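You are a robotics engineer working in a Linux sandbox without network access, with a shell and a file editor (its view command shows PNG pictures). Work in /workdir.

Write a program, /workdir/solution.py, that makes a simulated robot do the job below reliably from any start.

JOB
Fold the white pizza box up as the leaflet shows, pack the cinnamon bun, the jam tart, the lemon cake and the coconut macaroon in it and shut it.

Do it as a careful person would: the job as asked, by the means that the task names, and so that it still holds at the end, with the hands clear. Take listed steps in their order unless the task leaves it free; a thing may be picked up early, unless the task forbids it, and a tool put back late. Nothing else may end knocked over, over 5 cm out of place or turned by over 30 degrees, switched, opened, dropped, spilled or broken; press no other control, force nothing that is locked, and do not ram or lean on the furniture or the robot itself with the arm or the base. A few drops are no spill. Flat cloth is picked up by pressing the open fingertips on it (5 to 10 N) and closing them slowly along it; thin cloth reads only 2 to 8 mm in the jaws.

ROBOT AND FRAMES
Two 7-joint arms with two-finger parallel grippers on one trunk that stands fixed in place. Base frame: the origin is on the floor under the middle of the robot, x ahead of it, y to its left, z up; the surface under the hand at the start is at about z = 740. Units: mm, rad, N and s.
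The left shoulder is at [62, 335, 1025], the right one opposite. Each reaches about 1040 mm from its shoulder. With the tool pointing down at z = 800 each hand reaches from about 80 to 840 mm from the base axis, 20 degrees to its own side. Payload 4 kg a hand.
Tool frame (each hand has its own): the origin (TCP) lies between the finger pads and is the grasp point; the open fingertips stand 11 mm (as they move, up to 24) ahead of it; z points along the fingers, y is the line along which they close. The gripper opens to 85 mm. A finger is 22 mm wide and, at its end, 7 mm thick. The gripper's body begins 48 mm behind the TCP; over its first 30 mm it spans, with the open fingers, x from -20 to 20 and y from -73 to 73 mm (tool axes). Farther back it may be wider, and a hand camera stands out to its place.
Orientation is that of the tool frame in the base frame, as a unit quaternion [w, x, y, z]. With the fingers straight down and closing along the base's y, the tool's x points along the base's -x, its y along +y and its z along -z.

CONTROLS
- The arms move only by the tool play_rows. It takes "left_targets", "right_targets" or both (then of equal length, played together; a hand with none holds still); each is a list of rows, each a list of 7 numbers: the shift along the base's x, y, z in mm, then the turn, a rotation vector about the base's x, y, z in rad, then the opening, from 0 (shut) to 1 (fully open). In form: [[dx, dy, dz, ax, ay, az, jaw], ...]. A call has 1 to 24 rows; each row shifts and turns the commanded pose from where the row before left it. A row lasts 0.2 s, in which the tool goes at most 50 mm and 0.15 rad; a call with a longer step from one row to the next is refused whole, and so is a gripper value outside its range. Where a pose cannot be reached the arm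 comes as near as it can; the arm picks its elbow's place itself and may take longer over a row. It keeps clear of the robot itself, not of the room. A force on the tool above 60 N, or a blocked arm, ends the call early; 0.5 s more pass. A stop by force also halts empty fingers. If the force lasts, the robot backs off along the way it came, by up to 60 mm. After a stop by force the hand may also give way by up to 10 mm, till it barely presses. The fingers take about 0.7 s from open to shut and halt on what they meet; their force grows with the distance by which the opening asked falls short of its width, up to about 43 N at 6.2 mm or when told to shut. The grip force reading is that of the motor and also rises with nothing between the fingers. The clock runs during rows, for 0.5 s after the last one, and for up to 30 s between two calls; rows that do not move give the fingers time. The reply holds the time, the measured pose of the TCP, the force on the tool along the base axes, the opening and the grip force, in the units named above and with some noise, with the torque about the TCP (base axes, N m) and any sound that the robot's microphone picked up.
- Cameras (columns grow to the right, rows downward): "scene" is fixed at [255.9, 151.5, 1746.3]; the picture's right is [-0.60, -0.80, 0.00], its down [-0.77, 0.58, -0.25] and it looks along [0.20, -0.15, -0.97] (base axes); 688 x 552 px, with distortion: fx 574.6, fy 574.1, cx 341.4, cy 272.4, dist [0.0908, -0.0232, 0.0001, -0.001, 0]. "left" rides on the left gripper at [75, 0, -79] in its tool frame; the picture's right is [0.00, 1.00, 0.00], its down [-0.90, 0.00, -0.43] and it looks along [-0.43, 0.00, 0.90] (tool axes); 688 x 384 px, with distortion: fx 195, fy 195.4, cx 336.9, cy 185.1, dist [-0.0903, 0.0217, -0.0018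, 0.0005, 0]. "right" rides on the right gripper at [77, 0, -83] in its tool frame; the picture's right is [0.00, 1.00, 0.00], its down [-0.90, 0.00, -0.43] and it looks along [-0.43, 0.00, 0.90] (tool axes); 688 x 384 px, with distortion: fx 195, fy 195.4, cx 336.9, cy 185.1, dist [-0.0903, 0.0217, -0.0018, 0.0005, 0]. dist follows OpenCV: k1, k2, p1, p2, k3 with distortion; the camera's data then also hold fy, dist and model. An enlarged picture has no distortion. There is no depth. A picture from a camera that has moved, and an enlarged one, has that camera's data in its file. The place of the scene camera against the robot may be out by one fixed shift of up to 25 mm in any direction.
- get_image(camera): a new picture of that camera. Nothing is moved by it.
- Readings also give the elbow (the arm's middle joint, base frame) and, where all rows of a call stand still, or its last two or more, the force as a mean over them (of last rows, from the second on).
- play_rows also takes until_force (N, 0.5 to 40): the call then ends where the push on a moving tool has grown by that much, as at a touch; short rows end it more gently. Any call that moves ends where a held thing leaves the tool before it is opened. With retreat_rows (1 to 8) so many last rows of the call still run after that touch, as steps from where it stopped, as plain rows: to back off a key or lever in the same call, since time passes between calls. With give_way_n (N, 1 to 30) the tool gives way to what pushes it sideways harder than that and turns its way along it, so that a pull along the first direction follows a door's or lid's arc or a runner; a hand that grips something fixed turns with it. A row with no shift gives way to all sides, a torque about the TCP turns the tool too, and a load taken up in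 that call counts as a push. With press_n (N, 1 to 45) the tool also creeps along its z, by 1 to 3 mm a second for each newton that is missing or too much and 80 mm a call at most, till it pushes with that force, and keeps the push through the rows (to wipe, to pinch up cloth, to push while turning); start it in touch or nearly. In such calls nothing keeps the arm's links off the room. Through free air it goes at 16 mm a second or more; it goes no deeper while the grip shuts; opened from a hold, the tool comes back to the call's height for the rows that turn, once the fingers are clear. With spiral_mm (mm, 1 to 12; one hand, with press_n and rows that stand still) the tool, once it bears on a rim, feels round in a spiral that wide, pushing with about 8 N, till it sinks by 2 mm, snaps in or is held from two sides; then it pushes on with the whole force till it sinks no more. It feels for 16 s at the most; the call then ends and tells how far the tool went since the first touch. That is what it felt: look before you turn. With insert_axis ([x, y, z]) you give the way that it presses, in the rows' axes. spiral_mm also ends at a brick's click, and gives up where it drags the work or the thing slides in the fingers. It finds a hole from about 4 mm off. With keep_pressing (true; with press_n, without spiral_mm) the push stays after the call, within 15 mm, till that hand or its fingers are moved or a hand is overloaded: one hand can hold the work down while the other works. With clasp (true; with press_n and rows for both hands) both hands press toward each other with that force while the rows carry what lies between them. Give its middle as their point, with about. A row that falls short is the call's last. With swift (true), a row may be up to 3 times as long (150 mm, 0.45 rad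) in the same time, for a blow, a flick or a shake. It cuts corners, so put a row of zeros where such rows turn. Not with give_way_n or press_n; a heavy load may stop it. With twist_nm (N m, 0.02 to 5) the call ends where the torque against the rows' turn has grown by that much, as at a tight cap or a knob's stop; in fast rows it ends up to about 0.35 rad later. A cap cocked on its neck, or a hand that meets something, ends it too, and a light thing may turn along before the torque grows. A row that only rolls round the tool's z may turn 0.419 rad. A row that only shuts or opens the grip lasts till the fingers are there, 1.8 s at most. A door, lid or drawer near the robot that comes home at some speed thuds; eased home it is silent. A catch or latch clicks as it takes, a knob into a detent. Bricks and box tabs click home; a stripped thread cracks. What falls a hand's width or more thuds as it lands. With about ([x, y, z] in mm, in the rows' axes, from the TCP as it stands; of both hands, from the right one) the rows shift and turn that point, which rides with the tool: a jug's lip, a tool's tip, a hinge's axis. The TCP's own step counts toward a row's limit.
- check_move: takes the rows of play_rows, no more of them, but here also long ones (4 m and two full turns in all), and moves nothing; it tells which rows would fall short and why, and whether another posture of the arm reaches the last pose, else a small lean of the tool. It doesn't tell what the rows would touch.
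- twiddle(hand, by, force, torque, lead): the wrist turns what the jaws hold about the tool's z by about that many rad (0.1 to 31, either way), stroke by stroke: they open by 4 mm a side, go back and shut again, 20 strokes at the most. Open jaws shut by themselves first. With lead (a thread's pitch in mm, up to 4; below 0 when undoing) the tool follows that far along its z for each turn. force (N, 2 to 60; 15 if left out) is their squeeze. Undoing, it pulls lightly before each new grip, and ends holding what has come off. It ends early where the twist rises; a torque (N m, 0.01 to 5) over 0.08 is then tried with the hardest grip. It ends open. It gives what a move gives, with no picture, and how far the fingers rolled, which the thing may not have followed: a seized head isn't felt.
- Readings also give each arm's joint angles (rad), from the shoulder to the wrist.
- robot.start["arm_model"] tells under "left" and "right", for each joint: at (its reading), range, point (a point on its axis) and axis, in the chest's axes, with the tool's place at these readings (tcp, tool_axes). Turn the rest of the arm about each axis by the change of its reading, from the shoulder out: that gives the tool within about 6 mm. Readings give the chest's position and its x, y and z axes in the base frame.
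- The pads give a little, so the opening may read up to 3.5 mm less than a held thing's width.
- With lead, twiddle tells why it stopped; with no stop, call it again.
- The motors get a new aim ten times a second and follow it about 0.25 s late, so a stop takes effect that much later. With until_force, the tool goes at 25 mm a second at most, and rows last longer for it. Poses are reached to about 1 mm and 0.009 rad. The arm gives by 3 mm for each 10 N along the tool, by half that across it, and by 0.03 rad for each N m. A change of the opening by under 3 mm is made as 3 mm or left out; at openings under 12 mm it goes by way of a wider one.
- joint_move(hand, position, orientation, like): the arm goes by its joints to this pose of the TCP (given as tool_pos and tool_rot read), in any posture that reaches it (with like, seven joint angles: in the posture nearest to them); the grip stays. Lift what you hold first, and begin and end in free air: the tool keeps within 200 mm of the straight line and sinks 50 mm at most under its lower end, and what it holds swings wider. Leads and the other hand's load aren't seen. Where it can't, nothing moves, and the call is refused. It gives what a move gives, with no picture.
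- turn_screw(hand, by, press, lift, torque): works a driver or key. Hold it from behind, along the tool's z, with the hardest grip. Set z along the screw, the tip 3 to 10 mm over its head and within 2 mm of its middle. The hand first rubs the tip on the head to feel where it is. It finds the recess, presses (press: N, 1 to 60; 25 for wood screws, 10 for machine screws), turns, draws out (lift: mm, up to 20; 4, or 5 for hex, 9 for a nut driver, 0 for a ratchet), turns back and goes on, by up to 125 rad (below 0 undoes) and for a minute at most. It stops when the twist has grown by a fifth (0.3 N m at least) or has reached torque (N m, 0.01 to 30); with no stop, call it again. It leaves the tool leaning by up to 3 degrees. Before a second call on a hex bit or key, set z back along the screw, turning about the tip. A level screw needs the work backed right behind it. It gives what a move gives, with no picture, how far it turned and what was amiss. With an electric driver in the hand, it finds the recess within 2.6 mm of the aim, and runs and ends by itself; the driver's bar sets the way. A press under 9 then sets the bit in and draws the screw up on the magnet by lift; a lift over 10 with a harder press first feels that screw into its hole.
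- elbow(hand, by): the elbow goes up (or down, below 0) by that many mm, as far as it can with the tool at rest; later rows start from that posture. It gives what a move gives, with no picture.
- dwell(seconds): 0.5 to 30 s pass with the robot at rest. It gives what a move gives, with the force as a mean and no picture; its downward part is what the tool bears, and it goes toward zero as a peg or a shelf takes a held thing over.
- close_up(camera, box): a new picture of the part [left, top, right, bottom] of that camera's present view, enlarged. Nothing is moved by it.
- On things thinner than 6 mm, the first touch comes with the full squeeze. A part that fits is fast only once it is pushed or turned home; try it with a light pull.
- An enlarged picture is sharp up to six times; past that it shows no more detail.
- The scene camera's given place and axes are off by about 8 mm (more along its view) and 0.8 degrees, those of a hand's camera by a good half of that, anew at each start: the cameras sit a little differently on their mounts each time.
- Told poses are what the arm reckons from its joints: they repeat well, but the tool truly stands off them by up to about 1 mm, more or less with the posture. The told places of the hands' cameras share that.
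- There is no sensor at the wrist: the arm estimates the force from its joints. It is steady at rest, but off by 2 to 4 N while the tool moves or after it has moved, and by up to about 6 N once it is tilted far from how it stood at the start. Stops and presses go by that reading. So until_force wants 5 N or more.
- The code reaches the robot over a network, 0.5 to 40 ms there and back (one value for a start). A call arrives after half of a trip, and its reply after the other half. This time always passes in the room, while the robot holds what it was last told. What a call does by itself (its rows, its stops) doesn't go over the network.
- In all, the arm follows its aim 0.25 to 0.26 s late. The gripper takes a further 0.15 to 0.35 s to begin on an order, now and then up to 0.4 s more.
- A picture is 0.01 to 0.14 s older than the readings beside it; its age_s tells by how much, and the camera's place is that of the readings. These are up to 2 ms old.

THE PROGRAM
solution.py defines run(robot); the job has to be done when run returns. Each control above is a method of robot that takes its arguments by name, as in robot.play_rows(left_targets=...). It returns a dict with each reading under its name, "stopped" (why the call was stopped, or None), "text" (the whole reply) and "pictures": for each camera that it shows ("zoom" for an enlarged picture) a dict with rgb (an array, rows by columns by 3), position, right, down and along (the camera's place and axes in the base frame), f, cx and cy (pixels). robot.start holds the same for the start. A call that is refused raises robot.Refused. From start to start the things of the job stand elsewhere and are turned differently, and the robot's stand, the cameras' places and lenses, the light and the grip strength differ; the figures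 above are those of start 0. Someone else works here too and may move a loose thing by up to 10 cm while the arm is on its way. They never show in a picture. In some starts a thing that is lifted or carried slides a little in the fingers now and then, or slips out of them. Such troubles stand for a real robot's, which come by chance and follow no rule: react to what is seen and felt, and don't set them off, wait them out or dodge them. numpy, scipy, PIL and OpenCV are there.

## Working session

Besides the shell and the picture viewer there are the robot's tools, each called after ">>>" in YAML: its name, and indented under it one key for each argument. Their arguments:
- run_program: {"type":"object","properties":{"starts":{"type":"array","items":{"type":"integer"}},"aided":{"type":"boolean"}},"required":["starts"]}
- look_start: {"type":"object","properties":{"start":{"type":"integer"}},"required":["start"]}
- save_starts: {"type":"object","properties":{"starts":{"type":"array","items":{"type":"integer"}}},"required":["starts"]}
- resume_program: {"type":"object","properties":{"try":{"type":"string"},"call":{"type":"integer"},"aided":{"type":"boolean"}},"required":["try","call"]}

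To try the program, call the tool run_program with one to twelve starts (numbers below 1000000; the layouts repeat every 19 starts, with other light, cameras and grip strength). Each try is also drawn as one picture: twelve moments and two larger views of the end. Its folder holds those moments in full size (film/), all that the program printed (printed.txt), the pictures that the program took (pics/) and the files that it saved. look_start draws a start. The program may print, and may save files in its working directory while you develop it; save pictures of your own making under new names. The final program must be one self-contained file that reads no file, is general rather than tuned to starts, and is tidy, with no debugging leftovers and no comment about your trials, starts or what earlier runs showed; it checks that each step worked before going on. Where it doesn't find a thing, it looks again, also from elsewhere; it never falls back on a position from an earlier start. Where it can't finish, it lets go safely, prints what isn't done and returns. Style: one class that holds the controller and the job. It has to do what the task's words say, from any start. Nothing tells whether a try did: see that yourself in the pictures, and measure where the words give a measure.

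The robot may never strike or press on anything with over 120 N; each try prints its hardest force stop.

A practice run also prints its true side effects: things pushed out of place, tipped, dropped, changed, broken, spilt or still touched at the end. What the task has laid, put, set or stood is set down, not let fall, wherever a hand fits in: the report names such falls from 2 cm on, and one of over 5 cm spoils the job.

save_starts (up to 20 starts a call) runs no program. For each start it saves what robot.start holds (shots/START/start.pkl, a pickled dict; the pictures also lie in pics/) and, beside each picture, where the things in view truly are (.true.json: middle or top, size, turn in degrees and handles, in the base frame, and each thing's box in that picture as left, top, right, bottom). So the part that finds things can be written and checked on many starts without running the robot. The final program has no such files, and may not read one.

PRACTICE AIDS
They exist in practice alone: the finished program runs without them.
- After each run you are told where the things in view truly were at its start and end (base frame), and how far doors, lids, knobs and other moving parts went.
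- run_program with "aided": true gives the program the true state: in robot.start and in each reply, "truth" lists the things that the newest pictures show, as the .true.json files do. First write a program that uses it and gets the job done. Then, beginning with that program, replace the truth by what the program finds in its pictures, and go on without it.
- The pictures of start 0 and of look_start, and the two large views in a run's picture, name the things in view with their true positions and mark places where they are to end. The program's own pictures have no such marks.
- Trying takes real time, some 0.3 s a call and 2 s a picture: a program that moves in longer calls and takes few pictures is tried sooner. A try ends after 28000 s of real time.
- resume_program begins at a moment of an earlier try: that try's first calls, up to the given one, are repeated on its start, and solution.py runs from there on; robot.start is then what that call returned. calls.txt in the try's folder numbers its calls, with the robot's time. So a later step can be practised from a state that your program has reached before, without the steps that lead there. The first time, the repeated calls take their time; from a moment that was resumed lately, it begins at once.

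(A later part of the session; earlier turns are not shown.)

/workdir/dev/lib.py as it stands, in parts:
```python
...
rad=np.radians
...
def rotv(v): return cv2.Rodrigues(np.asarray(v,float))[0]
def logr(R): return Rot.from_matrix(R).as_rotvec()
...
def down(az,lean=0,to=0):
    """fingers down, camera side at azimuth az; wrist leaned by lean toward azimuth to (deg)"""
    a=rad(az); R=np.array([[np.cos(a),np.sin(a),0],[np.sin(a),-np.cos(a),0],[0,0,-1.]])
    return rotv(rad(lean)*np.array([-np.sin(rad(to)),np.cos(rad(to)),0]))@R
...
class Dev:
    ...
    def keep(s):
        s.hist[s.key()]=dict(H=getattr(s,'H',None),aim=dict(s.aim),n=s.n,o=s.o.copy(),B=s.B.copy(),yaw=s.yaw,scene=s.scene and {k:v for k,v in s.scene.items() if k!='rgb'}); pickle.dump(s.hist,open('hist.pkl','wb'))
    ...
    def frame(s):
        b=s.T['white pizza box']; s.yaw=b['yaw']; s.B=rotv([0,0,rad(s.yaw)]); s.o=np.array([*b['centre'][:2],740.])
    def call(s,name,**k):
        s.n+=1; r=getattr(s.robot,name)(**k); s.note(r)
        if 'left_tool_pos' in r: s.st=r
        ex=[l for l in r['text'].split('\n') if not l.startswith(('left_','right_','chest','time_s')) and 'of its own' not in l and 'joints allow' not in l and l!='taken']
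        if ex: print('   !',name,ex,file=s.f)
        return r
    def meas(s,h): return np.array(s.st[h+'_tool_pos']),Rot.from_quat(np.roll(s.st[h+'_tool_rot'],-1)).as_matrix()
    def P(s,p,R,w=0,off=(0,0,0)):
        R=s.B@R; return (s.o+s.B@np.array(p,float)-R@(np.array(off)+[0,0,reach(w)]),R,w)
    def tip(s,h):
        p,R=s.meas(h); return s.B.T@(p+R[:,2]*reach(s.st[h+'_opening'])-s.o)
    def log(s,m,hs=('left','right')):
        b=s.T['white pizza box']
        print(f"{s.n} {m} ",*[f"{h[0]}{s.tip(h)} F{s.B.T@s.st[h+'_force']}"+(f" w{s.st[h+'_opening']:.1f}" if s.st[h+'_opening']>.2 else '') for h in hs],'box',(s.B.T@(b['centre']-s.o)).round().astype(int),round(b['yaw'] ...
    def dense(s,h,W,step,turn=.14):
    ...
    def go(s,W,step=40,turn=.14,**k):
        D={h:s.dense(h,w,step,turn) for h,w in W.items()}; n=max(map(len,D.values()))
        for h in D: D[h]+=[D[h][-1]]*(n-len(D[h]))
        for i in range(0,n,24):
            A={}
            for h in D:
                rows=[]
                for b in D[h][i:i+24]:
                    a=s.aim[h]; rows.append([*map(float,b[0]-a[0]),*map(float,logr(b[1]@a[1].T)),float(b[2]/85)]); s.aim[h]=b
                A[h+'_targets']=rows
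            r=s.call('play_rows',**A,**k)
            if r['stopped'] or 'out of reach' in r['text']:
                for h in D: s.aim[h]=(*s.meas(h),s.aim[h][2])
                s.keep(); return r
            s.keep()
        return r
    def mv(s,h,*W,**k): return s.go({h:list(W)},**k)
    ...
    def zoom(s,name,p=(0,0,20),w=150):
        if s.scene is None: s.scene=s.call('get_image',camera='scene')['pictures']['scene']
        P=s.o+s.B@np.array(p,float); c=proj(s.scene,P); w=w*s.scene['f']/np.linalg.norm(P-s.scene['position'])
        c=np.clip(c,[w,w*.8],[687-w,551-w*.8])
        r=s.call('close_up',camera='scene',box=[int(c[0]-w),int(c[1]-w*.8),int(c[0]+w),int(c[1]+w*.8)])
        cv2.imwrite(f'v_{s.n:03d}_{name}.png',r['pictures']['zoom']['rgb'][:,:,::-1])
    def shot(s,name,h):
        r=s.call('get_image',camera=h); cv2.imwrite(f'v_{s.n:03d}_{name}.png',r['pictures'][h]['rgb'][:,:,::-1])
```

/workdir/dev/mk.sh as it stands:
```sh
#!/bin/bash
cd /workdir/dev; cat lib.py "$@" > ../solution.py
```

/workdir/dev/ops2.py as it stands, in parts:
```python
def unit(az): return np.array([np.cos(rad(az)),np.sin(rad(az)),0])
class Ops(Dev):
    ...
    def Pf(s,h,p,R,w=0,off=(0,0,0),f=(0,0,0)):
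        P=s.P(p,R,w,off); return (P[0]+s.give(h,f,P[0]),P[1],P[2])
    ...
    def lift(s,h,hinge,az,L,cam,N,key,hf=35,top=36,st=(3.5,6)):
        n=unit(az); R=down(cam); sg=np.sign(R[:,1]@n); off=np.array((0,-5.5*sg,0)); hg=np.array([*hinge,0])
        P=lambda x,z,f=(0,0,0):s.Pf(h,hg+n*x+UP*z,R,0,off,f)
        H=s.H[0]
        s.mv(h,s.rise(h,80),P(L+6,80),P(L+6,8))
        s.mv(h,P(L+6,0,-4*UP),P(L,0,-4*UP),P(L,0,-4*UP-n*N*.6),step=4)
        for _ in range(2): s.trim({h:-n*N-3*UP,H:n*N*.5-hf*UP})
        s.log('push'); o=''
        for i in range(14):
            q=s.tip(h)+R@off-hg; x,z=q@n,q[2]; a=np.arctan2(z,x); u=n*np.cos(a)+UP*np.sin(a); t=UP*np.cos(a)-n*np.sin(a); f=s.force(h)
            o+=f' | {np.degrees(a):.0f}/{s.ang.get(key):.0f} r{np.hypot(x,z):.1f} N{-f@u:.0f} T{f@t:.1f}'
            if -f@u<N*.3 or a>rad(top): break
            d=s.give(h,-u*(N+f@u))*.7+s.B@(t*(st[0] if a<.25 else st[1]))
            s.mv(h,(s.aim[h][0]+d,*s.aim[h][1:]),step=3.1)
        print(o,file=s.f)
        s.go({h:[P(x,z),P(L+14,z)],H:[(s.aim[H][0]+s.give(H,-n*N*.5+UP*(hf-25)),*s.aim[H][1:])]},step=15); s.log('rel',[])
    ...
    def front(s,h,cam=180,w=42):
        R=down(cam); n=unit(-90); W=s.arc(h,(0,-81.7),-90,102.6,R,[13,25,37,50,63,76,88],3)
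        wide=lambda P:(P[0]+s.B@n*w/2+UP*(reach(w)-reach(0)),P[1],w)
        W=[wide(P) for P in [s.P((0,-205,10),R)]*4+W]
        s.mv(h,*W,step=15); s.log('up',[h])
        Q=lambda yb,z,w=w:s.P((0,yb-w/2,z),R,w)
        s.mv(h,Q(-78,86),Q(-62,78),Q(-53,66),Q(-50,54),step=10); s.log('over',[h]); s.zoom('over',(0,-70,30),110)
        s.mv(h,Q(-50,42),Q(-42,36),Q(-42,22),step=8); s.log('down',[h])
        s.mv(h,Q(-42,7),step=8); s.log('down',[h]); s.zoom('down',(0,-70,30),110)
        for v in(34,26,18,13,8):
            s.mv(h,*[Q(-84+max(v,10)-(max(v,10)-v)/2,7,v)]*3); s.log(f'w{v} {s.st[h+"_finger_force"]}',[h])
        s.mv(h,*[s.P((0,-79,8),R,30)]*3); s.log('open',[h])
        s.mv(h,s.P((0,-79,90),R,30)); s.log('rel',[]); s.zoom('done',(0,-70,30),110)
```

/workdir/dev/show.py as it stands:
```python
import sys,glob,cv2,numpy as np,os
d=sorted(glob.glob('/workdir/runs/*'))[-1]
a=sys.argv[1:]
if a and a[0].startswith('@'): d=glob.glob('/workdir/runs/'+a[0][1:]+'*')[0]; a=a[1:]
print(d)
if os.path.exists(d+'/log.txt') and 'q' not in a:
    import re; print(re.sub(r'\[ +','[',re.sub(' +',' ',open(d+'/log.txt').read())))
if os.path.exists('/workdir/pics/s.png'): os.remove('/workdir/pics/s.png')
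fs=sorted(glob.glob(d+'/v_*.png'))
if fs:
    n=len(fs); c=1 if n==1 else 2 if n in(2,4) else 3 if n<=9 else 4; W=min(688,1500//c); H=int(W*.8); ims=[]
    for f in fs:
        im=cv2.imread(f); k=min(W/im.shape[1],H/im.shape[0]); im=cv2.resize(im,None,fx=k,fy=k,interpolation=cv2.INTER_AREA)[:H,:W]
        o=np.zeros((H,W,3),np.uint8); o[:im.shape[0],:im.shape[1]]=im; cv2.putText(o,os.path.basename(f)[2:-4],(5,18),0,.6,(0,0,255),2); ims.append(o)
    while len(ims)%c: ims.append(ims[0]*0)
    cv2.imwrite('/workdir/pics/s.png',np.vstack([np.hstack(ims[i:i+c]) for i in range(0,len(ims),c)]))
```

View /workdir/pics/s.png

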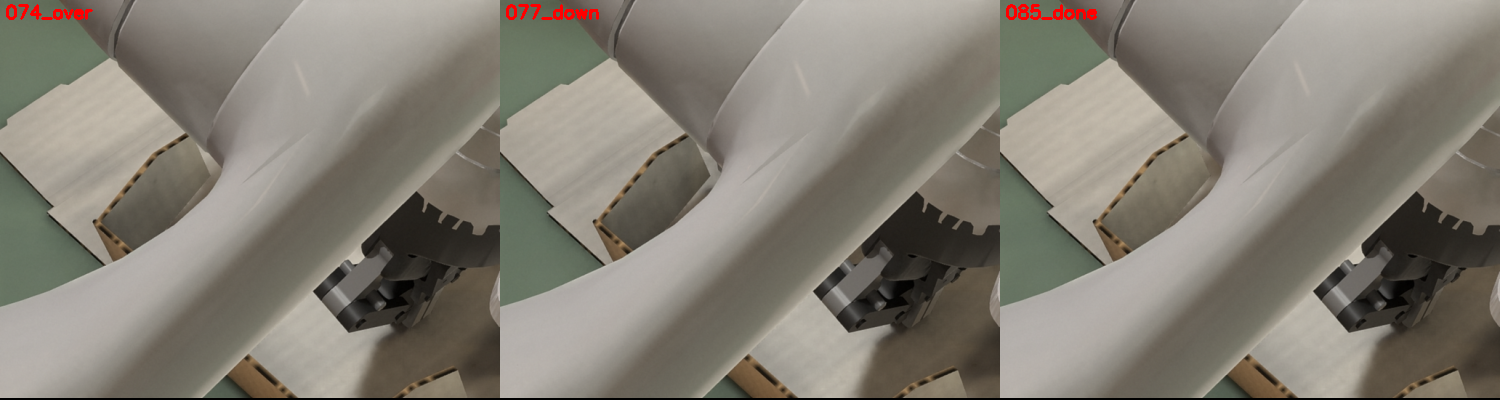

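```bash
cd /workdir/dev; python3 - <<'E'
t=open('ops2.py').read()
a=t.index("        R=down(cam); n=unit(-90); W=s.arc"); b=t.index("        s.mv(h,Q(-50,42)")
t=t[:a]+'''        R=down(cam)
        Q=lambda yb,z,w=w:s.P((0,yb-w/2,z),R,w)
        s.mv(h,Q(-200,2,0),Q(-190,2,0),Q(-183,16,0),Q(-173,28,0),step=10); s.log('a',[h])
        s.mv(h,Q(-155,25,0),Q(-140,15,0),step=10); s.log('b',[h])
        s.mv(h,Q(-120,22,0),Q(-93,33,0),*[Q(-93,33)]*3,step=10); s.log('c',[h])
        s.mv(h,Q(-90,55),Q(-80,72),step=10); s.log('up',[h])
        s.mv(h,Q(-62,74),Q(-53,66),Q(-50,54),step=10); s.log('over',[h]); s.shot('over',h)
'''+t[b:]
t=t.replace("s.zoom('down',(0,-70,30),110)","s.shot('down',h)").replace("s.zoom('done',(0,-70,30),110)","s.shot('done',h)")
open('ops2.py','w').write(t)
E
cat > e1.py <<'E'
RES=('018',59)
def run(robot):
    s=Ops(robot); A,B='left','right'
    s.lift(A,(0,-134),-90,50.3,180,16,'FW',hf=33,top=62); s.frame()
    s.front(A)
E
./mk.sh ops2.py e1.py; sed -n '1,3p;57,60p' ../runs/018_start12/calls.txt | cut -c1-150
```

```text
1 13.0 s joint_move
2 16.0 s joint_move
3 17.7 s play_rows
57 123.7 s play_rows
58 128.3 s dwell
59 131.6 s play_rows
60 135.3 s play_rows
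```

>>> resume_program:
  try: "018_start12"
  call: 59
  aided: true

```text
start 12: the program ran to its end; ended at 172 s after 32 calls; force stops 0; side effects: cake box is still touched; picture: runs/019_start12/film.png
truly, at the start (base frame, mm): white pizza box middle [518.0, -2.0, 741.0], turned -166.0 degrees; cinnamon bun middle [597.0, 335.0, 759.0], turned -111.0 degrees; white pizza box inside top [518.0, -4.0, 743.0], turned -166.0 degrees; jam tart middle [567.0, 257.0, 759.0], turned -31.0 degrees; lemon cake middle [675.0, 305.0, 760.0], turned 49.0 degrees; coconut macaroon middle [645.0, 227.0, 761.0], turned 129.0 degrees; small cake board middle [621.0, 281.0, 744.0], turned 69.0 degrees; white pizza box right side middle [420.0, -28.0, 741.0], turned to -0.0 degrees (shut 90.0, open 0.0); white pizza box right back ear middle [446.0, -130.0, 741.0], turned to 0.0 degrees (shut 90.0, open 0.0); white pizza box right front ear middle [393.0, 77.0, 741.0], turned to -0.0 degrees (shut 90.0, open 0.0); white pizza box back wall middle [544.0, -105.0, 741.0], turned to -0.0 degrees (shut 90.0, open 0.0); white pizza box front wall middle [491.0, 100.0, 741.0], turned to -0.0 degrees (shut 90.0, open 0.0); white pizza box right lid wing middle [482.0, -229.0, 741.0], turned to 0.0 degrees (shut 90.0, open 0.0); white pizza box wall top middle [484.0, 127.0, 741.0], turned to -0.0 degrees (shut 90.0, open 0.0); white pizza box inner wall middle [478.0, 154.0, 741.0], turned to 0.0 degrees (shut 90.0, open 0.0); white pizza box left front ear middle [589.0, 127.0, 741.0], turned to -0.0 degrees (shut 90.0, open 0.0)
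truly, at the end (base frame, mm): white pizza box middle [522.0, 6.0, 741.0], turned -162.0 degrees; cinnamon bun middle [597.0, 335.0, 759.0], turned -111.0 degrees; white pizza box inside top [523.0, 4.0, 743.0], turned -162.0 degrees; jam tart middle [567.0, 257.0, 759.0], turned -31.0 degrees; lemon cake middle [675.0, 305.0, 760.0], turned 49.0 degrees; coconut macaroon middle [645.0, 227.0, 761.0], turned 129.0 degrees; white pizza box right back ear middle [496.0, -88.0, 771.0], turned to 84.3 degrees (shut 90.0, open 0.0); white pizza box left back ear middle [599.0, -57.0, 770.0], turned to 79.8 degrees (shut 90.0, open 0.0); white pizza box back wall middle [555.0, -96.0, 741.0], turned to 0.0 degrees (shut 90.0, open 0.0); white pizza box right side middle [445.0, -19.0, 766.0], turned to 78.9 degrees (shut 90.0, open 0.0); white pizza box left side middle [599.0, 30.0, 766.0], turned to 81.1 degrees (shut 90.0, open 0.0); white pizza box right front ear middle [446.0, 69.0, 771.0], turned to 80.0 degrees (shut 90.0, open 0.0); white pizza box left front ear middle [546.0, 102.0, 770.0], turned to 77.5 degrees (shut 90.0, open 0.0); white pizza box inner wall middle [477.0, 145.0, 765.0], turned to 66.9 degrees (shut 90.0, open 0.0); white pizza box front wall middle [490.0, 107.0, 742.0], turned to 0.9 degrees (shut 90.0, open 0.0); white pizza box wall top middle [481.0, 133.0, 742.0], turned to 0.2 degrees (shut 90.0, open 0.0)
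truly, parts that move: white pizza box right side turns from 90 (shut) to 0 (open) degrees: -0 at the start, -0 to 92.1 on the way, 78.9 at the end; white pizza box right back ear turns from 90 (shut) to 0 (open) degrees: 0 at the start, 0 to 84.4 on the way, 84.3 at the end; white pizza box right front ear turns from 90 (shut) to 0 (open) degrees: -0 at the start, -1 to 138.9 on the way, 80 at the end; white pizza box back wall turns from 90 (shut) to 0 (open) degrees: -0 at the start, -0 to -0 on the way, 0 at the end; white pizza box front wall turns from 90 (shut) to 0 (open) degrees: -0 at the start, -0.1 to 4 on the way, 0.9 at the end; white pizza box right lid wing turns from 90 (shut) to 0 (open) degrees: 0 at the start, 0 to 0 on the way, 0 at the end; white pizza box wall top turns from 90 (shut) to 0 (open) degrees: -0 at the start, -0 to 14.8 on the way, 0.2 at the end; white pizza box inner wall turns from 90 (shut) to 0 (open) degrees: 0 at the start, 0 to 103.8 on the way, 66.9 at the end
```

```bash
cd /workdir; python3 dev/show.py
```

```text
/workdir/runs/019_start12
63 push l[0.3 -189.3 -0.2] F[0.4 -16. 4.4] r[0.6 20.1 5.8] F[0.8 7.8 33.1] box [0 0 1] 0 0 RS79 LS81 RFE80 LFE78 RBE84 LBE80
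 | -0/0 r49.8 N16 T-4.5 | 1/0 r49.5 N14 T2.9 | 3/1 r49.3 N16 T2.7 | 9/1 r49.0 N15 T4.1 | 13/1 r49.2 N15 T3.3 | 17/-0 r48.9 N16 T3.9 | 25/-0 r49.1 N13 T6.5 | 33/-0 r49.0 N15 T5.8 | 41/-0 r49.0 N12 T4.6 | 53/-0 r48.5 N14 T5.6 | 63/-0 r47.7 N13 T3.9
74 rel box [0 1 1] 0 0 RS79 LS81 RFE80 LFE78 RBE84 LBE80 IW26
75 a l[0. -174.4 28. ] F[-1.5 -4.2 -1.6] box [0 0 1] 0 0 RS79 LS81 RFE80 LFE78 RBE84 LBE80 FW4 WT8 IW49
76 b l[-0.3 -141.3 17. ] F[-0.9 -5.9 3.7] box [0 0 1] 0 0 RS79 LS81 RFE80 LFE78 RBE84 LBE80 WT10 IW104
77 c l[-0.6 -114.3 32.9] F[-0.2 -0.5 -2.3] w41.6 box [0 0 1] 0 0 RS79 LS81 RFE80 LFE78 RBE84 LBE80 FW1 IW67
78 up l[-0. -101. 71.9] F[-0.1 -2.6 -2.6] w41.6 box [0 0 1] 0 0 RS79 LS81 RFE80 LFE78 RBE84 LBE80 FW1 IW67
79 over l[-0. -70.8 54. ] F[-0.3 -0.5 -1. ] w41.6 box [0 -1 1] 0 0 RS79 LS81 RFE80 LFE78 RBE84 LBE80 FW1 IW67
81 down l[-0.3 -62.8 22.1] F[-0.7 -1.9 -1.5] w41.6 box [0 -1 1] 0 0 RS79 LS81 RFE80 LFE78 RBE84 LBE80 FW1 IW67
82 down l[0.4 -63.4 6.9] F[1.7 0.6 -0.8] w41.6 box [0 -1 1] 0 0 RS79 LS81 RFE80 LFE78 RBE84 LBE80 FW1 IW67
84 w34 0.0 l[-0.5 -67.1 6.7] F[1.3 0.5 -1.5] w33.6 box [0 -1 1] 0 0 RS79 LS81 RFE80 LFE78 RBE84 LBE80 FW1 IW67
85 w26 0.0 l[-0.3 -71.3 7.6] F[1.2 -0.8 -1.5] w25.5 box [0 -1 1] 0 0 RS79 LS81 RFE80 LFE78 RBE84 LBE80 FW1 IW67
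86 w18 0.1 l[-0.2 -75.1 7.1] F[-0.2 -0.3 -1.5] w17.7 box [0 -1 1] 0 0 RS79 LS81 RFE80 LFE78 RBE84 LBE80 FW1 IW67
87 w13 0.0 l[-0.4 -77.3 7.5] F[-0.8 0.4 -1.1] w12.9 box [0 -1 1] 0 0 RS79 LS81 RFE80 LFE78 RBE84 LBE80 FW1 IW67
88 w8 0.1 l[0. -79.1 7.1] F[0.2 -0.1 -2.6] w7.6 box [0 -1 1] 0 0 RS79 LS81 RFE80 LFE78 RBE84 LBE80 FW1 IW67
89 open l[0.3 -79.2 8.2] F[0.1 -0.1 -2.4] w30.4 box [0 -1 1] 0 0 RS79 LS81 RFE80 LFE78 RBE84 LBE80 FW1 IW67
90 rel box [0 -1 1] 0 0 RS79 LS81 RFE80 LFE78 RBE84 LBE80 FW1 IW67
```

View /workdir/pics/s.png

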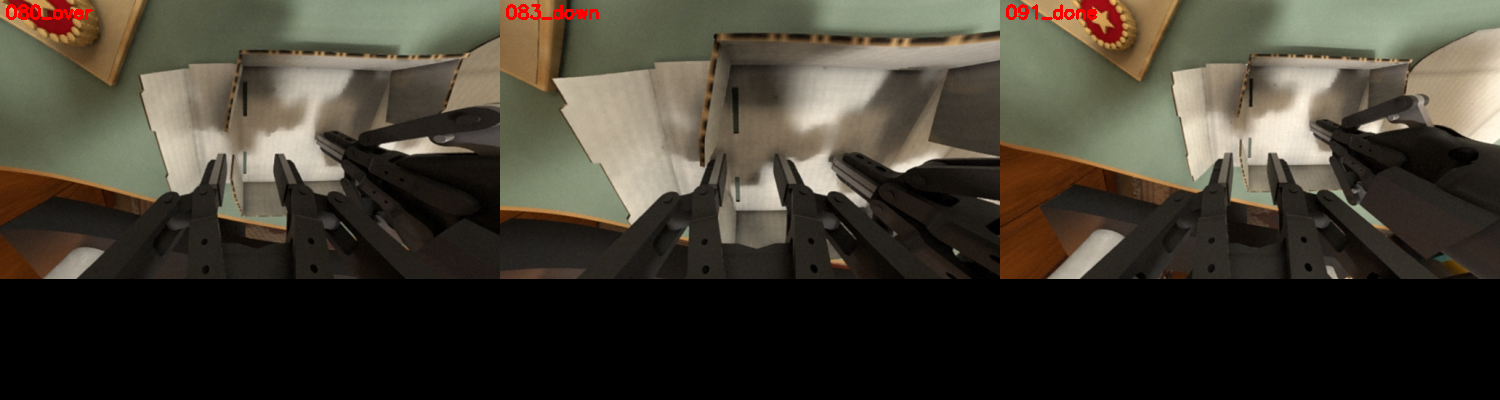

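```bash
cd /workdir/dev; python3 - <<'E'
t=open('ops2.py').read()
a=t.index("        s.mv(h,Q(-200,2,0)"); b=t.index("        s.mv(h,Q(-62,74)")
t=t[:a]+'''        s.mv(h,Q(-170,25,0),Q(-170,62,0),*[s.P((0,-147,62),R,44)]*4,s.P((0,-147,22),R,44),step=20)
        s.mv(h,*[s.P((0,-141,21),R,20)]*2,*[s.P((0,-138,21),R,0)]*4); s.log('pinch',[h])
        for fs in((10,20,30),(45,60),(70,80,88,95)):
            s.mv(h,*[s.Pf(h,(0,-81.7-55.7*np.cos(f),21+55.7*np.sin(f)),R,f=(0,4*np.sin(f),4*np.cos(f))) for f in rad(fs)],step=10); s.log('arc',[h])
        s.call('dwell',seconds=4); s.shot('pinch',h)
        s.mv(h,*[s.P((0,-82,80),R,70)]*4,s.P((0,-90,115),R,70),step=15); s.log('rel',[h])
        s.mv(h,Q(-150,115),Q(-150,45),step=25)
        s.mv(h,Q(-120,42),Q(-92,45),step=10); s.log('c',[h])
        s.mv(h,Q(-88,58),Q(-78,70),step=10); s.log('up',[h])
'''+t[b:]
open('ops2.py','w').write(t)
t=open('lib.py').read()
t=t.replace("if k in s.fresh and abs(s.ang[k])>.5),file=s.f,flush=True)","if k in s.fresh and abs(s.ang[k]-s.pre.get(k,0))>.9),file=s.f,flush=True)\n        s.pre.update({k:s.ang[k] for k in s.fresh if abs(s.ang[k]-s.pre.get(k,0))>.9})")
open('lib.py','w').write(t)
E
cat > e1.py <<'E'
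RES=('019',76)
def run(robot):
    s=Ops(robot); A,B='left','right'
    s.front(A)
E
./mk.sh ops2.py e1.py
```

```text
(no output)
```

>>> resume_program:
  try: "019_start12"
  call: 76
  aided: true

```text
start 12: the program ran to its end; ended at 190 s after 24 calls; force stops 0; side effects: cake box is still touched; cake box inner is still touched; picture: runs/020_start12/film.png
truly, at the start (base frame, mm): white pizza box middle [518.0, -2.0, 741.0], turned -166.0 degrees; cinnamon bun middle [597.0, 335.0, 759.0], turned -111.0 degrees; white pizza box inside top [518.0, -4.0, 743.0], turned -166.0 degrees; jam tart middle [567.0, 257.0, 759.0], turned -31.0 degrees; lemon cake middle [675.0, 305.0, 760.0], turned 49.0 degrees; coconut macaroon middle [645.0, 227.0, 761.0], turned 129.0 degrees; small cake board middle [621.0, 281.0, 744.0], turned 69.0 degrees; white pizza box right side middle [420.0, -28.0, 741.0], turned to -0.0 degrees (shut 90.0, open 0.0); white pizza box right back ear middle [446.0, -130.0, 741.0], turned to 0.0 degrees (shut 90.0, open 0.0); white pizza box right front ear middle [393.0, 77.0, 741.0], turned to -0.0 degrees (shut 90.0, open 0.0); white pizza box back wall middle [544.0, -105.0, 741.0], turned to -0.0 degrees (shut 90.0, open 0.0); white pizza box front wall middle [491.0, 100.0, 741.0], turned to -0.0 degrees (shut 90.0, open 0.0); white pizza box right lid wing middle [482.0, -229.0, 741.0], turned to 0.0 degrees (shut 90.0, open 0.0); white pizza box wall top middle [484.0, 127.0, 741.0], turned to -0.0 degrees (shut 90.0, open 0.0); white pizza box inner wall middle [478.0, 154.0, 741.0], turned to 0.0 degrees (shut 90.0, open 0.0); white pizza box left front ear middle [589.0, 127.0, 741.0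], turned to -0.0 degrees (shut 90.0, open 0.0)
truly, at the end (base frame, mm): white pizza box middle [524.0, -4.0, 742.0], turned -162.0 degrees; cinnamon bun middle [597.0, 335.0, 759.0], turned -111.0 degrees; white pizza box inside top [524.0, -6.0, 743.0], turned -162.0 degrees; jam tart middle [567.0, 257.0, 759.0], turned -31.0 degrees; lemon cake middle [675.0, 305.0, 760.0], turned 49.0 degrees; coconut macaroon middle [645.0, 227.0, 761.0], turned 129.0 degrees; white pizza box inner wall middle [492.0, 94.0, 810.0], turned to 55.3 degrees (shut 90.0, open 0.0); white pizza box wall top middle [490.0, 102.0, 785.0], turned to 1.7 degrees (shut 90.0, open 0.0); white pizza box front wall middle [495.0, 87.0, 762.0], turned to 55.6 degrees (shut 90.0, open 0.0); white pizza box left side middle [601.0, 20.0, 766.0], turned to 80.3 degrees (shut 90.0, open 0.0); white pizza box right side middle [447.0, -29.0, 766.0], turned to 79.8 degrees (shut 90.0, open 0.0); white pizza box right back ear middle [497.0, -98.0, 770.0], turned to 84.1 degrees (shut 90.0, open 0.0); white pizza box left back ear middle [601.0, -67.0, 770.0], turned to 79.6 degrees (shut 90.0, open 0.0); white pizza box right front ear middle [449.0, 59.0, 771.0], turned to 80.8 degrees (shut 90.0, open 0.0); white pizza box left front ear middle [548.0, 90.0, 771.0], turned to 81.0 degrees (shut 90.0, open 0.0); white pizza box back wall middle [556.0, -106.0, 742.0], turned to 0.0 degrees (shut 90.0, open 0.0)
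truly, parts that move: white pizza box right side turns from 90 (shut) to 0 (open) degrees: -0 at the start, -0 to 80.5 on the way, 79.8 at the end; white pizza box right back ear turns from 90 (shut) to 0 (open) degrees: 0 at the start, 0 to 84.3 on the way, 84.1 at the end; white pizza box right front ear turns from 90 (shut) to 0 (open) degrees: -0 at the start, -0 to 110.2 on the way, 80.8 at the end; white pizza box back wall turns from 90 (shut) to 0 (open) degrees: -0 at the start, -0 to -0 on the way, 0 at the end; white pizza box front wall turns from 90 (shut) to 0 (open) degrees: -0 at the start, -0.1 to 94.5 on the way, 55.6 at the end; white pizza box right lid wing turns from 90 (shut) to 0 (open) degrees: 0 at the start, 0 to 0 on the way, 0 at the end; white pizza box wall top turns from 90 (shut) to 0 (open) degrees: -0 at the start, -2.1 to 14.8 on the way, 1.7 at the end; white pizza box inner wall turns from 90 (shut) to 0 (open) degrees: 0 at the start, -1.2 to 103.8 on the way, 55.3 at the end
```

```bash
cd /workdir; python3 dev/show.py
```

```text
/workdir/runs/020_start12
78 pinch l[-0.6 -138.1 21.3] F[-1.5 -1.2 -0.2] w2.8 box [0 -1 1] 0 0 RS79 LS81 RFE80 LFE78 RBE84 LBE80 WT6 IW83
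79 arc l[-0.4 -128.7 50.6] F[1.2 -3.4 -4.9] w2.8 box [0 -1 1] 0 0 FW32 WT4 IW54
80 arc l[-0.5 -107.2 70. ] F[-0.2 -2.7 -4.6] w2.8 box [0 -1 1] 0 0 RS78 LS78 RFE82 LFE82 FW63 WT-0 IW28
81 arc l[-0.4 -77.7 75.9] F[2.1 -7.5 -1.9] w3.2 box [-1 0 1] 0 0 RS77 LS77 RFE108 LFE108 FW94 WT-2 IW-0
84 rel l[0.1 -90.2 115.4] F[0.1 -1.1 -1.7] w70.4 box [-1 0 1] 0 0 LS76 RFE80 LFE77 FW52 WT1 IW23
86 c l[-0.2 -112.8 48. ] F[-0.3 -2.6 4.3] w45.3 box [-1 0 1] 0 0 RFE84 LFE84 FW71 WT7 IW65
87 up l[-0.5 -98.6 71.2] F[-0.3 -2.5 -0.6] w42.3 box [-1 0 1] 0 0 RFE89 LFE89 FW88 WT4 IW42
88 over l[-0.5 -68.7 57.5] F[0.1 -1.2 3.8] w45.3 box [-1 0 1] 0 0 LS77 WT7 IW75
90 down l[-1.8 -64. 27.9] F[-0.1 -4.5 8.1] w51.3 box [-1 0 1] 0 0 RS78 LS78 RFE94 LFE94 FW91 IW84
91 down l[-1.7 -63.7 16.3] F[0.2 -6.3 15.4] w56.4 box [-1 0 1] 0 0 WT9
93 w34 3.1 l[-1.8 -64.2 15.7] F[-0.5 -0.9 10.1] w55.7 box [-1 0 1] 0 0 RFE93 LFE93 FW90 IW86
 ! play_rows ['stopped in row 3 (left hand): the held thing left the tool; the commanded pose is now the measured one']
94 w26 3.5 l[-1.8 -65.6 16.1] F[0.6 -1.7 4. ] w53.6 box [-1 0 1] 0 0 RS79 LS79 RFE90 LFE90 FW88 IW90
 ! play_rows ['stopped in row 3 (left hand): the held thing left the tool; the commanded pose is now the measured one']
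95 w18 3.4 l[-1.6 -69.5 15.6] F[2. -1.8 2.7] w52.9 box [-1 -3 1] 0 0 IW92
 ! play_rows ['stopped in row 3 (left hand): the held thing left the tool; the commanded pose is now the measured one']
96 w13 3.1 l[-0.8 -74.3 15.2] F[1.8 -0.7 2.9] w52.9 box [1 -8 1] 0 0 IW94
 ! play_rows ['stopped in row 3 (left hand): the held thing left the tool; the commanded pose is now the measured one']
97 w8 3.7 l[-0.7 -75.6 14.3] F[1. -0.7 1.9] w52.4 box [0 -9 1] 0 0 IW96
98 open l[-0.9 -75.7 13.4] F[0.7 2.4 4.6] w52.4 box [0 -9 2] 0 0 RS80 LS80 IW97
 ! play_rows ['stopped in row 3 (left hand): the held thing left the tool; the commanded pose is now the measured one']
99 rel box [1 9 2] 0 0 RFE81 LFE81 FW55 WT2 IW55
```

View /workdir/pics/s.png

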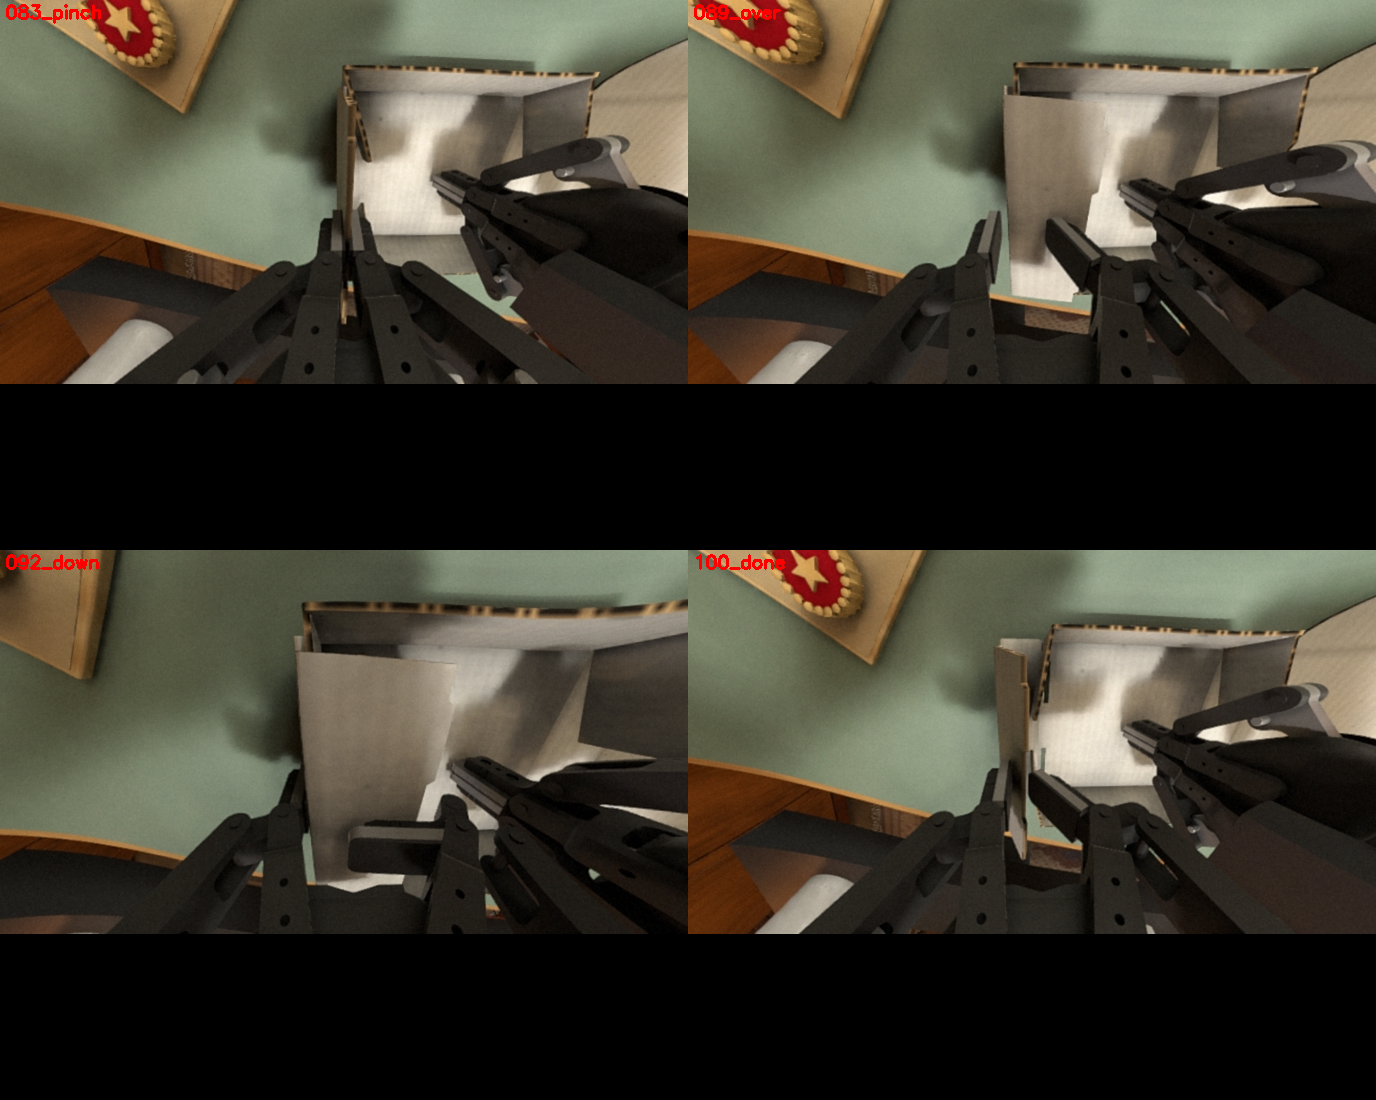

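```bash
cd /workdir/dev; python3 - <<'E'
t=open('lib.py').read()
a=t.index("        for i in range(0,n,24):"); b=t.index("    def mv(")
t=t[:a]+'''        i=0
        while i<n:
            A={}
            for h in D:
                rows=[]
                for b in D[h][i:i+24]:
                    a=s.aim[h]; d=b[0]-a[0]; d*=min(1,49/(np.linalg.norm(d)+1e-9)); v=logr(b[1]@a[1].T); v*=min(1,.149/(np.linalg.norm(v)+1e-9))
                    rows.append([*map(float,d),*map(float,v),float(b[2]/85)]); s.aim[h]=(a[0]+d,rotv(v)@a[1],b[2])
                A[h+'_targets']=rows
            r=s.call('play_rows',**A,**k)
            if r['stopped'] or 'out of reach' in r['text']:
                for h in D: s.aim[h]=(*s.meas(h),s.aim[h][2])
                s.keep()
                if 'left the tool' not in str(r['stopped']): return r
                import re; i+=int(re.search(r'row (\\d+)',r['text']).group(1)); continue
            s.keep(); i+=24
        return r
'''+t[b:]
open('lib.py','w').write(t)
t=open('ops2.py').read()
a=t.index("        s.mv(h,Q(-150,115)")
t=t[:a]+'''    def over(s,h,cam=180):
        R=down(cam); Q=lambda y,z,f=(0,0,0):s.Pf(h,(0,y,z),R,f=f)
        s.mv(h,s.P((0,-150,115),R,70),*[Q(-150,115)]*3,Q(-150,45),step=25)
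        s.mv(h,Q(-125,42),Q(-95,48),Q(-85,66),Q(-68,76),Q(-52,70),Q(-42,57),step=10); s.log('over',[h])
        s.mv(h,Q(-43,45,(0,0,-5)),Q(-46,38,(0,0,-6)),step=6); s.log('down',[h]); s.call('dwell',seconds=5); s.shot('down',h)
        s.mv(h,Q(-46,58),Q(-70,80),Q(-100,90),Q(-140,100),step=15); s.log('rel',[h])
    def roll(s,h,cam=180):
        def F(y,z,lean,w):
            R=down(cam,lean,-90); return s.P((0,y,z),R,w,(0,-np.sign(R[1,1])*w/2,0))
        s.mv(h,*[F(-185,100,0,85)]*3,F(-150,60,55,85),F(-135,36,55,85),step=30)
        s.mv(h,F(-107,35,55,85),F(-95,42,55,85),F(-82,44,55,85),step=8); s.log('wall',[h]); s.shot('wall',h)
        s.mv(h,*[F(-82,44,55,w) for w in(77,69,61,53,46,46)]); s.log('hook',[h])
        for bs in(((-30,44),(-15,41),(0,38)),((15,35),(30,32),(45,32)),((55,29),(63,26))):
            W=[]
            for b,fz in bs:
                b=rad(b); y=2.7+36*np.cos(b)+1.5*np.sin(b); z=57-36*np.sin(b)+1.5*np.cos(b)-fz
                W.append(F(-82,fz-2,max(0,np.degrees(np.arctan2(z,y))),np.hypot(y,z)))
            s.mv(h,*W,step=3,turn=.08); s.log('roll',[h])
        s.shot('roll',h)
        s.mv(h,F(-83,12,0,20),step=4); s.log('deep',[h])
        for w in(16,12,8):
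            s.mv(h,*[F(-83+(w<10),12,0,w)]*3); s.log(f'w{w} {s.st[h+"_finger_force"]}',[h])
        s.shot('shut',h); R=down(cam)
        s.mv(h,*[s.P((0,-78,12),R,22)]*3); s.log('open',[h])
'''
open('ops2.py','w').write(t)
t=open('show.py').read()
t=t.replace("H=int(W*.8); ims=[]","H=int(W*max(cv2.imread(f).shape[0]/cv2.imread(f).shape[1] for f in fs)); ims=[]")
open('show.py','w').write(t)
E
cat > e1.py <<'E'
RES=('020',84)
def run(robot):
    s=Ops(robot); A,B='left','right'
    s.over(A); s.roll(A)
E
./mk.sh ops2.py e1.py
```

```text
(no output)
```

>>> resume_program:
  try: "020_start12"
  call: 84
  aided: true

```text
start 12: the program ran to its end; ended at 207 s after 20 calls; force stops 0; side effects: cake box is still touched; cake box inner is still touched; picture: runs/021_start12/film.png
truly, at the start (base frame, mm): white pizza box middle [518.0, -2.0, 741.0], turned -166.0 degrees; cinnamon bun middle [597.0, 335.0, 759.0], turned -111.0 degrees; white pizza box inside top [518.0, -4.0, 743.0], turned -166.0 degrees; jam tart middle [567.0, 257.0, 759.0], turned -31.0 degrees; lemon cake middle [675.0, 305.0, 760.0], turned 49.0 degrees; coconut macaroon middle [645.0, 227.0, 761.0], turned 129.0 degrees; small cake board middle [621.0, 281.0, 744.0], turned 69.0 degrees; white pizza box right side middle [420.0, -28.0, 741.0], turned to -0.0 degrees (shut 90.0, open 0.0); white pizza box right back ear middle [446.0, -130.0, 741.0], turned to 0.0 degrees (shut 90.0, open 0.0); white pizza box right front ear middle [393.0, 77.0, 741.0], turned to -0.0 degrees (shut 90.0, open 0.0); white pizza box back wall middle [544.0, -105.0, 741.0], turned to -0.0 degrees (shut 90.0, open 0.0); white pizza box front wall middle [491.0, 100.0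, 741.0], turned to -0.0 degrees (shut 90.0, open 0.0); white pizza box right lid wing middle [482.0, -229.0, 741.0], turned to 0.0 degrees (shut 90.0, open 0.0); white pizza box wall top middle [484.0, 127.0, 741.0], turned to -0.0 degrees (shut 90.0, open 0.0); white pizza box inner wall middle [478.0, 154.0, 741.0], turned to 0.0 degrees (shut 90.0, open 0.0); white pizza box left front ear middle [589.0, 127.0, 741.0], turned to -0.0 degrees (shut 90.0, open 0.0)
truly, at the end (base frame, mm): white pizza box middle [523.0, 5.0, 741.0], turned -162.0 degrees; white pizza box inside top [523.0, 4.0, 743.0], turned -162.0 degrees; jam tart middle [567.0, 257.0, 759.0], turned -31.0 degrees; lemon cake middle [675.0, 305.0, 760.0], turned 49.0 degrees; coconut macaroon middle [645.0, 227.0, 761.0], turned 129.0 degrees; white pizza box inner wall middle [501.0, 73.0, 771.0], turned to 119.8 degrees (shut 90.0, open 0.0); white pizza box front wall middle [498.0, 83.0, 766.0], turned to 90.1 degrees (shut 90.0, open 0.0); white pizza box wall top middle [499.0, 80.0, 793.0], turned to 48.9 degrees (shut 90.0, open 0.0); white pizza box left front ear middle [545.0, 95.0, 767.0], turned to 89.6 degrees (shut 90.0, open 0.0); white pizza box right back ear middle [500.0, -87.0, 767.0], turned to 84.3 degrees (shut 90.0, open 0.0); white pizza box left back ear middle [596.0, -58.0, 767.0], turned to 79.8 degrees (shut 90.0, open 0.0); white pizza box right side middle [449.0, -19.0, 766.0], turned to 87.6 degrees (shut 90.0, open 0.0); white pizza box back wall middle [555.0, -96.0, 741.0], turned to 0.0 degrees (shut 90.0, open 0.0); white pizza box left side middle [597.0, 29.0, 766.0], turned to 87.6 degrees (shut 90.0, open 0.0); white pizza box lid middle [586.0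, -192.0, 742.0], turned to -0.0 degrees (shut 90.0, open 0.0); white pizza box right lid wing middle [501.0, -223.0, 742.0], turned to 0.0 degrees (shut 90.0, open 0.0)
truly, parts that move: white pizza box right side turns from 90 (shut) to 0 (open) degrees: -0 at the start, -0 to 87.6 on the way, 87.6 at the end; white pizza box right back ear turns from 90 (shut) to 0 (open) degrees: 0 at the start, 0 to 84.3 on the way, 84.3 at the end; white pizza box right front ear turns from 90 (shut) to 0 (open) degrees: -0 at the start, -0 to 110.2 on the way, 89.6 at the end; white pizza box back wall turns from 90 (shut) to 0 (open) degrees: -0 at the start, -0 to -0 on the way, 0 at the end; white pizza box front wall turns from 90 (shut) to 0 (open) degrees: -0 at the start, -0 to 94.5 on the way, 90.1 at the end; white pizza box right lid wing turns from 90 (shut) to 0 (open) degrees: 0 at the start, 0 to 0 on the way, 0 at the end; white pizza box wall top turns from 90 (shut) to 0 (open) degrees: -0 at the start, -2.1 to 56.2 on the way, 48.9 at the end; white pizza box inner wall turns from 90 (shut) to 0 (open) degrees: 0 at the start, -1.2 to 121 on the way, 119.8 at the end
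```

```bash
cd /workdir; python3 dev/show.py
```

```text
/workdir/runs/021_start12
86 over l[-0.8 -47.3 64.4] F[2.6 -14.1 13.6] box [-1 0 1] 0 0 RS76 LS76 RFE96 LFE96 RBE84 LBE80 FW92 WT8 IW70
87 down l[-1.4 -44.7 56.9] F[4. -12.1 36.3] box [-1 0 1] 0 0 RS78 LS78 IW82
90 rel l[-0. -140.3 100.6] F[1.1 -1.4 0.9] box [-1 0 1] 0 0 RS80 LS81 RFE80 LFE80 FW52 WT2 IW53
92 wall l[0.1 -58.4 79.6] F[-2.5 -1.3 -1.9] w85.1 box [-1 0 1] 0 0 RS78 LS78 RFE89 LFE89 FW89
94 hook l[-0. -69.4 63.9] F[-2.1 0.9 -1.7] w46.0 box [-1 0 1] 0 0 
95 roll l[-0.3 -63. 48.5] F[-2.2 -2.8 0.2] w43.2 box [-1 0 1] 0 0 RFE90 LFE90 FW90 WT5 IW83
96 roll l[-0.3 -65. 46.1] F[3.9 -4.3 20.9] w34.7 box [-1 0 1] 0 0 RS80 LS80 IW103
97 roll l[-0.6 -66.2 42.1] F[5.1 -3.2 25.5] w33.1 box [-1 0 1] 0 0 RS81 LS81 WT8 IW108
99 deep l[-0.8 -68. 33.5] F[7.9 -6.1 34.1] w29.7 box [-1 0 1] 0 0 RS84 LS84 WT20 IW111
100 w16 22.3 l[-0.8 -70.1 29.6] F[6. -3.4 26.7] w26.5 box [-1 0 1] 0 0 RS85 LS85 RFE90 LFE90 FW89 WT29 IW113
101 w12 21.8 l[-0.7 -73.8 23.3] F[2.1 0.3 16.4] w18.9 box [-1 0 1] 0 0 RS86 LS86 WT43 IW117
102 w8 6.9 l[-0.7 -77.7 18.3] F[0.4 -1.9 9.2] w10.3 box [-1 0 1] 0 0 RS88 LS88 FW90 WT56 IW121
104 open l[0.2 -78.1 13. ] F[0.2 1.3 0. ] w22.1 box [-1 0 1] 0 0 WT49 IW120
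```

View /workdir/pics/s.png

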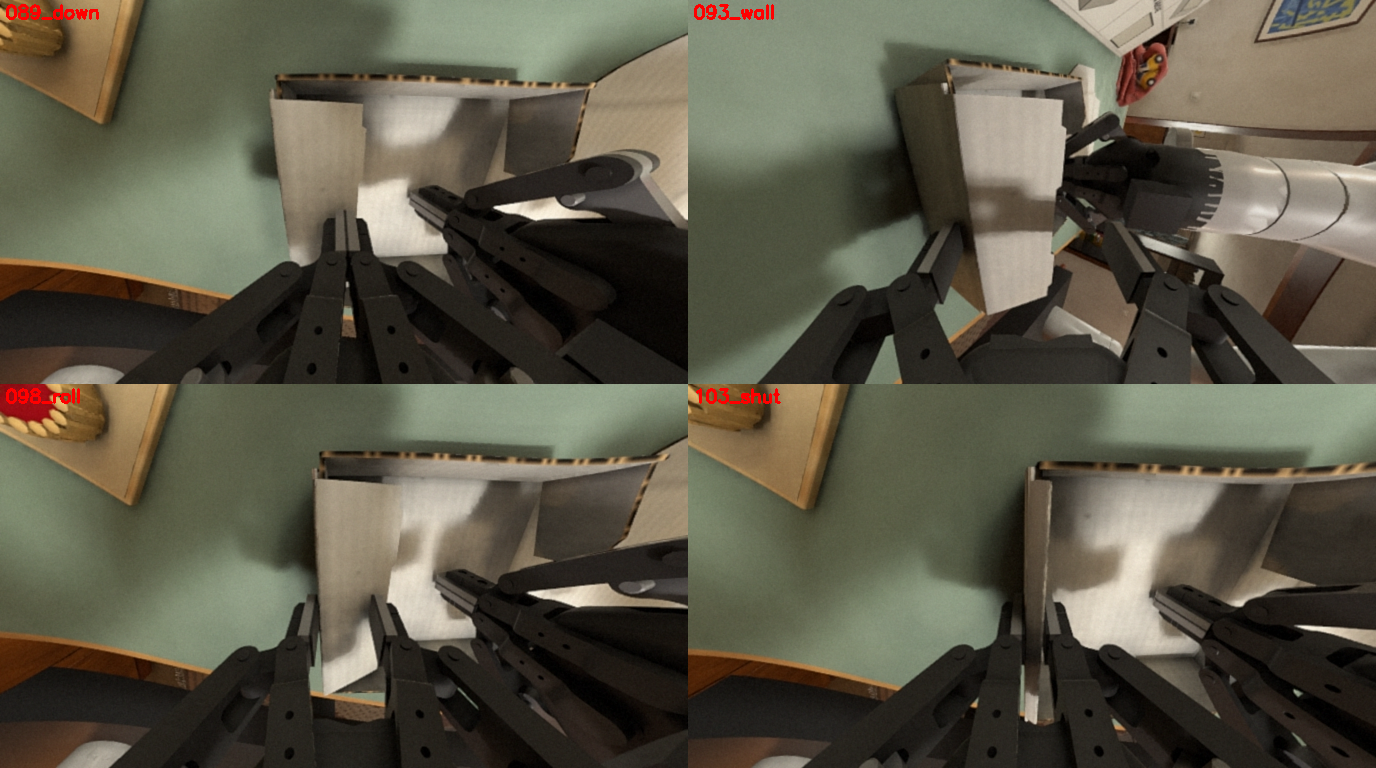

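```bash
cd /workdir/dev; cat > e1.py <<'E'
RES=('021',104)
def run(robot):
    s=Ops(robot); A,B='left','right'; h=A; R=down(180)
    s.mv(h,s.P((0,-78.4,16),R,22),*[s.P((0,-78.4,16),R,0)]*4); s.log('pinch',[h])
    for f in(10,20,30,40):
        s.mv(h,s.Pf(h,(0,-78.4,14),R,0,f=(0,0,-f)),step=3); s.log('push',[h])
    s.call('dwell',seconds=3); s.log('dwell',[h])
    p=s.tip(h); s.mv(h,s.P(p,R),*[s.P(p,R,24)]*4,step=8); s.log('open',[h])
    s.mv(h,*[s.P(p,R,60)]*4,s.P(p+[0,20,90],R,60)); s.log('open',[h]); s.shot('a',h)
E
./mk.sh ops2.py e1.py
```

```text
(no output)
```

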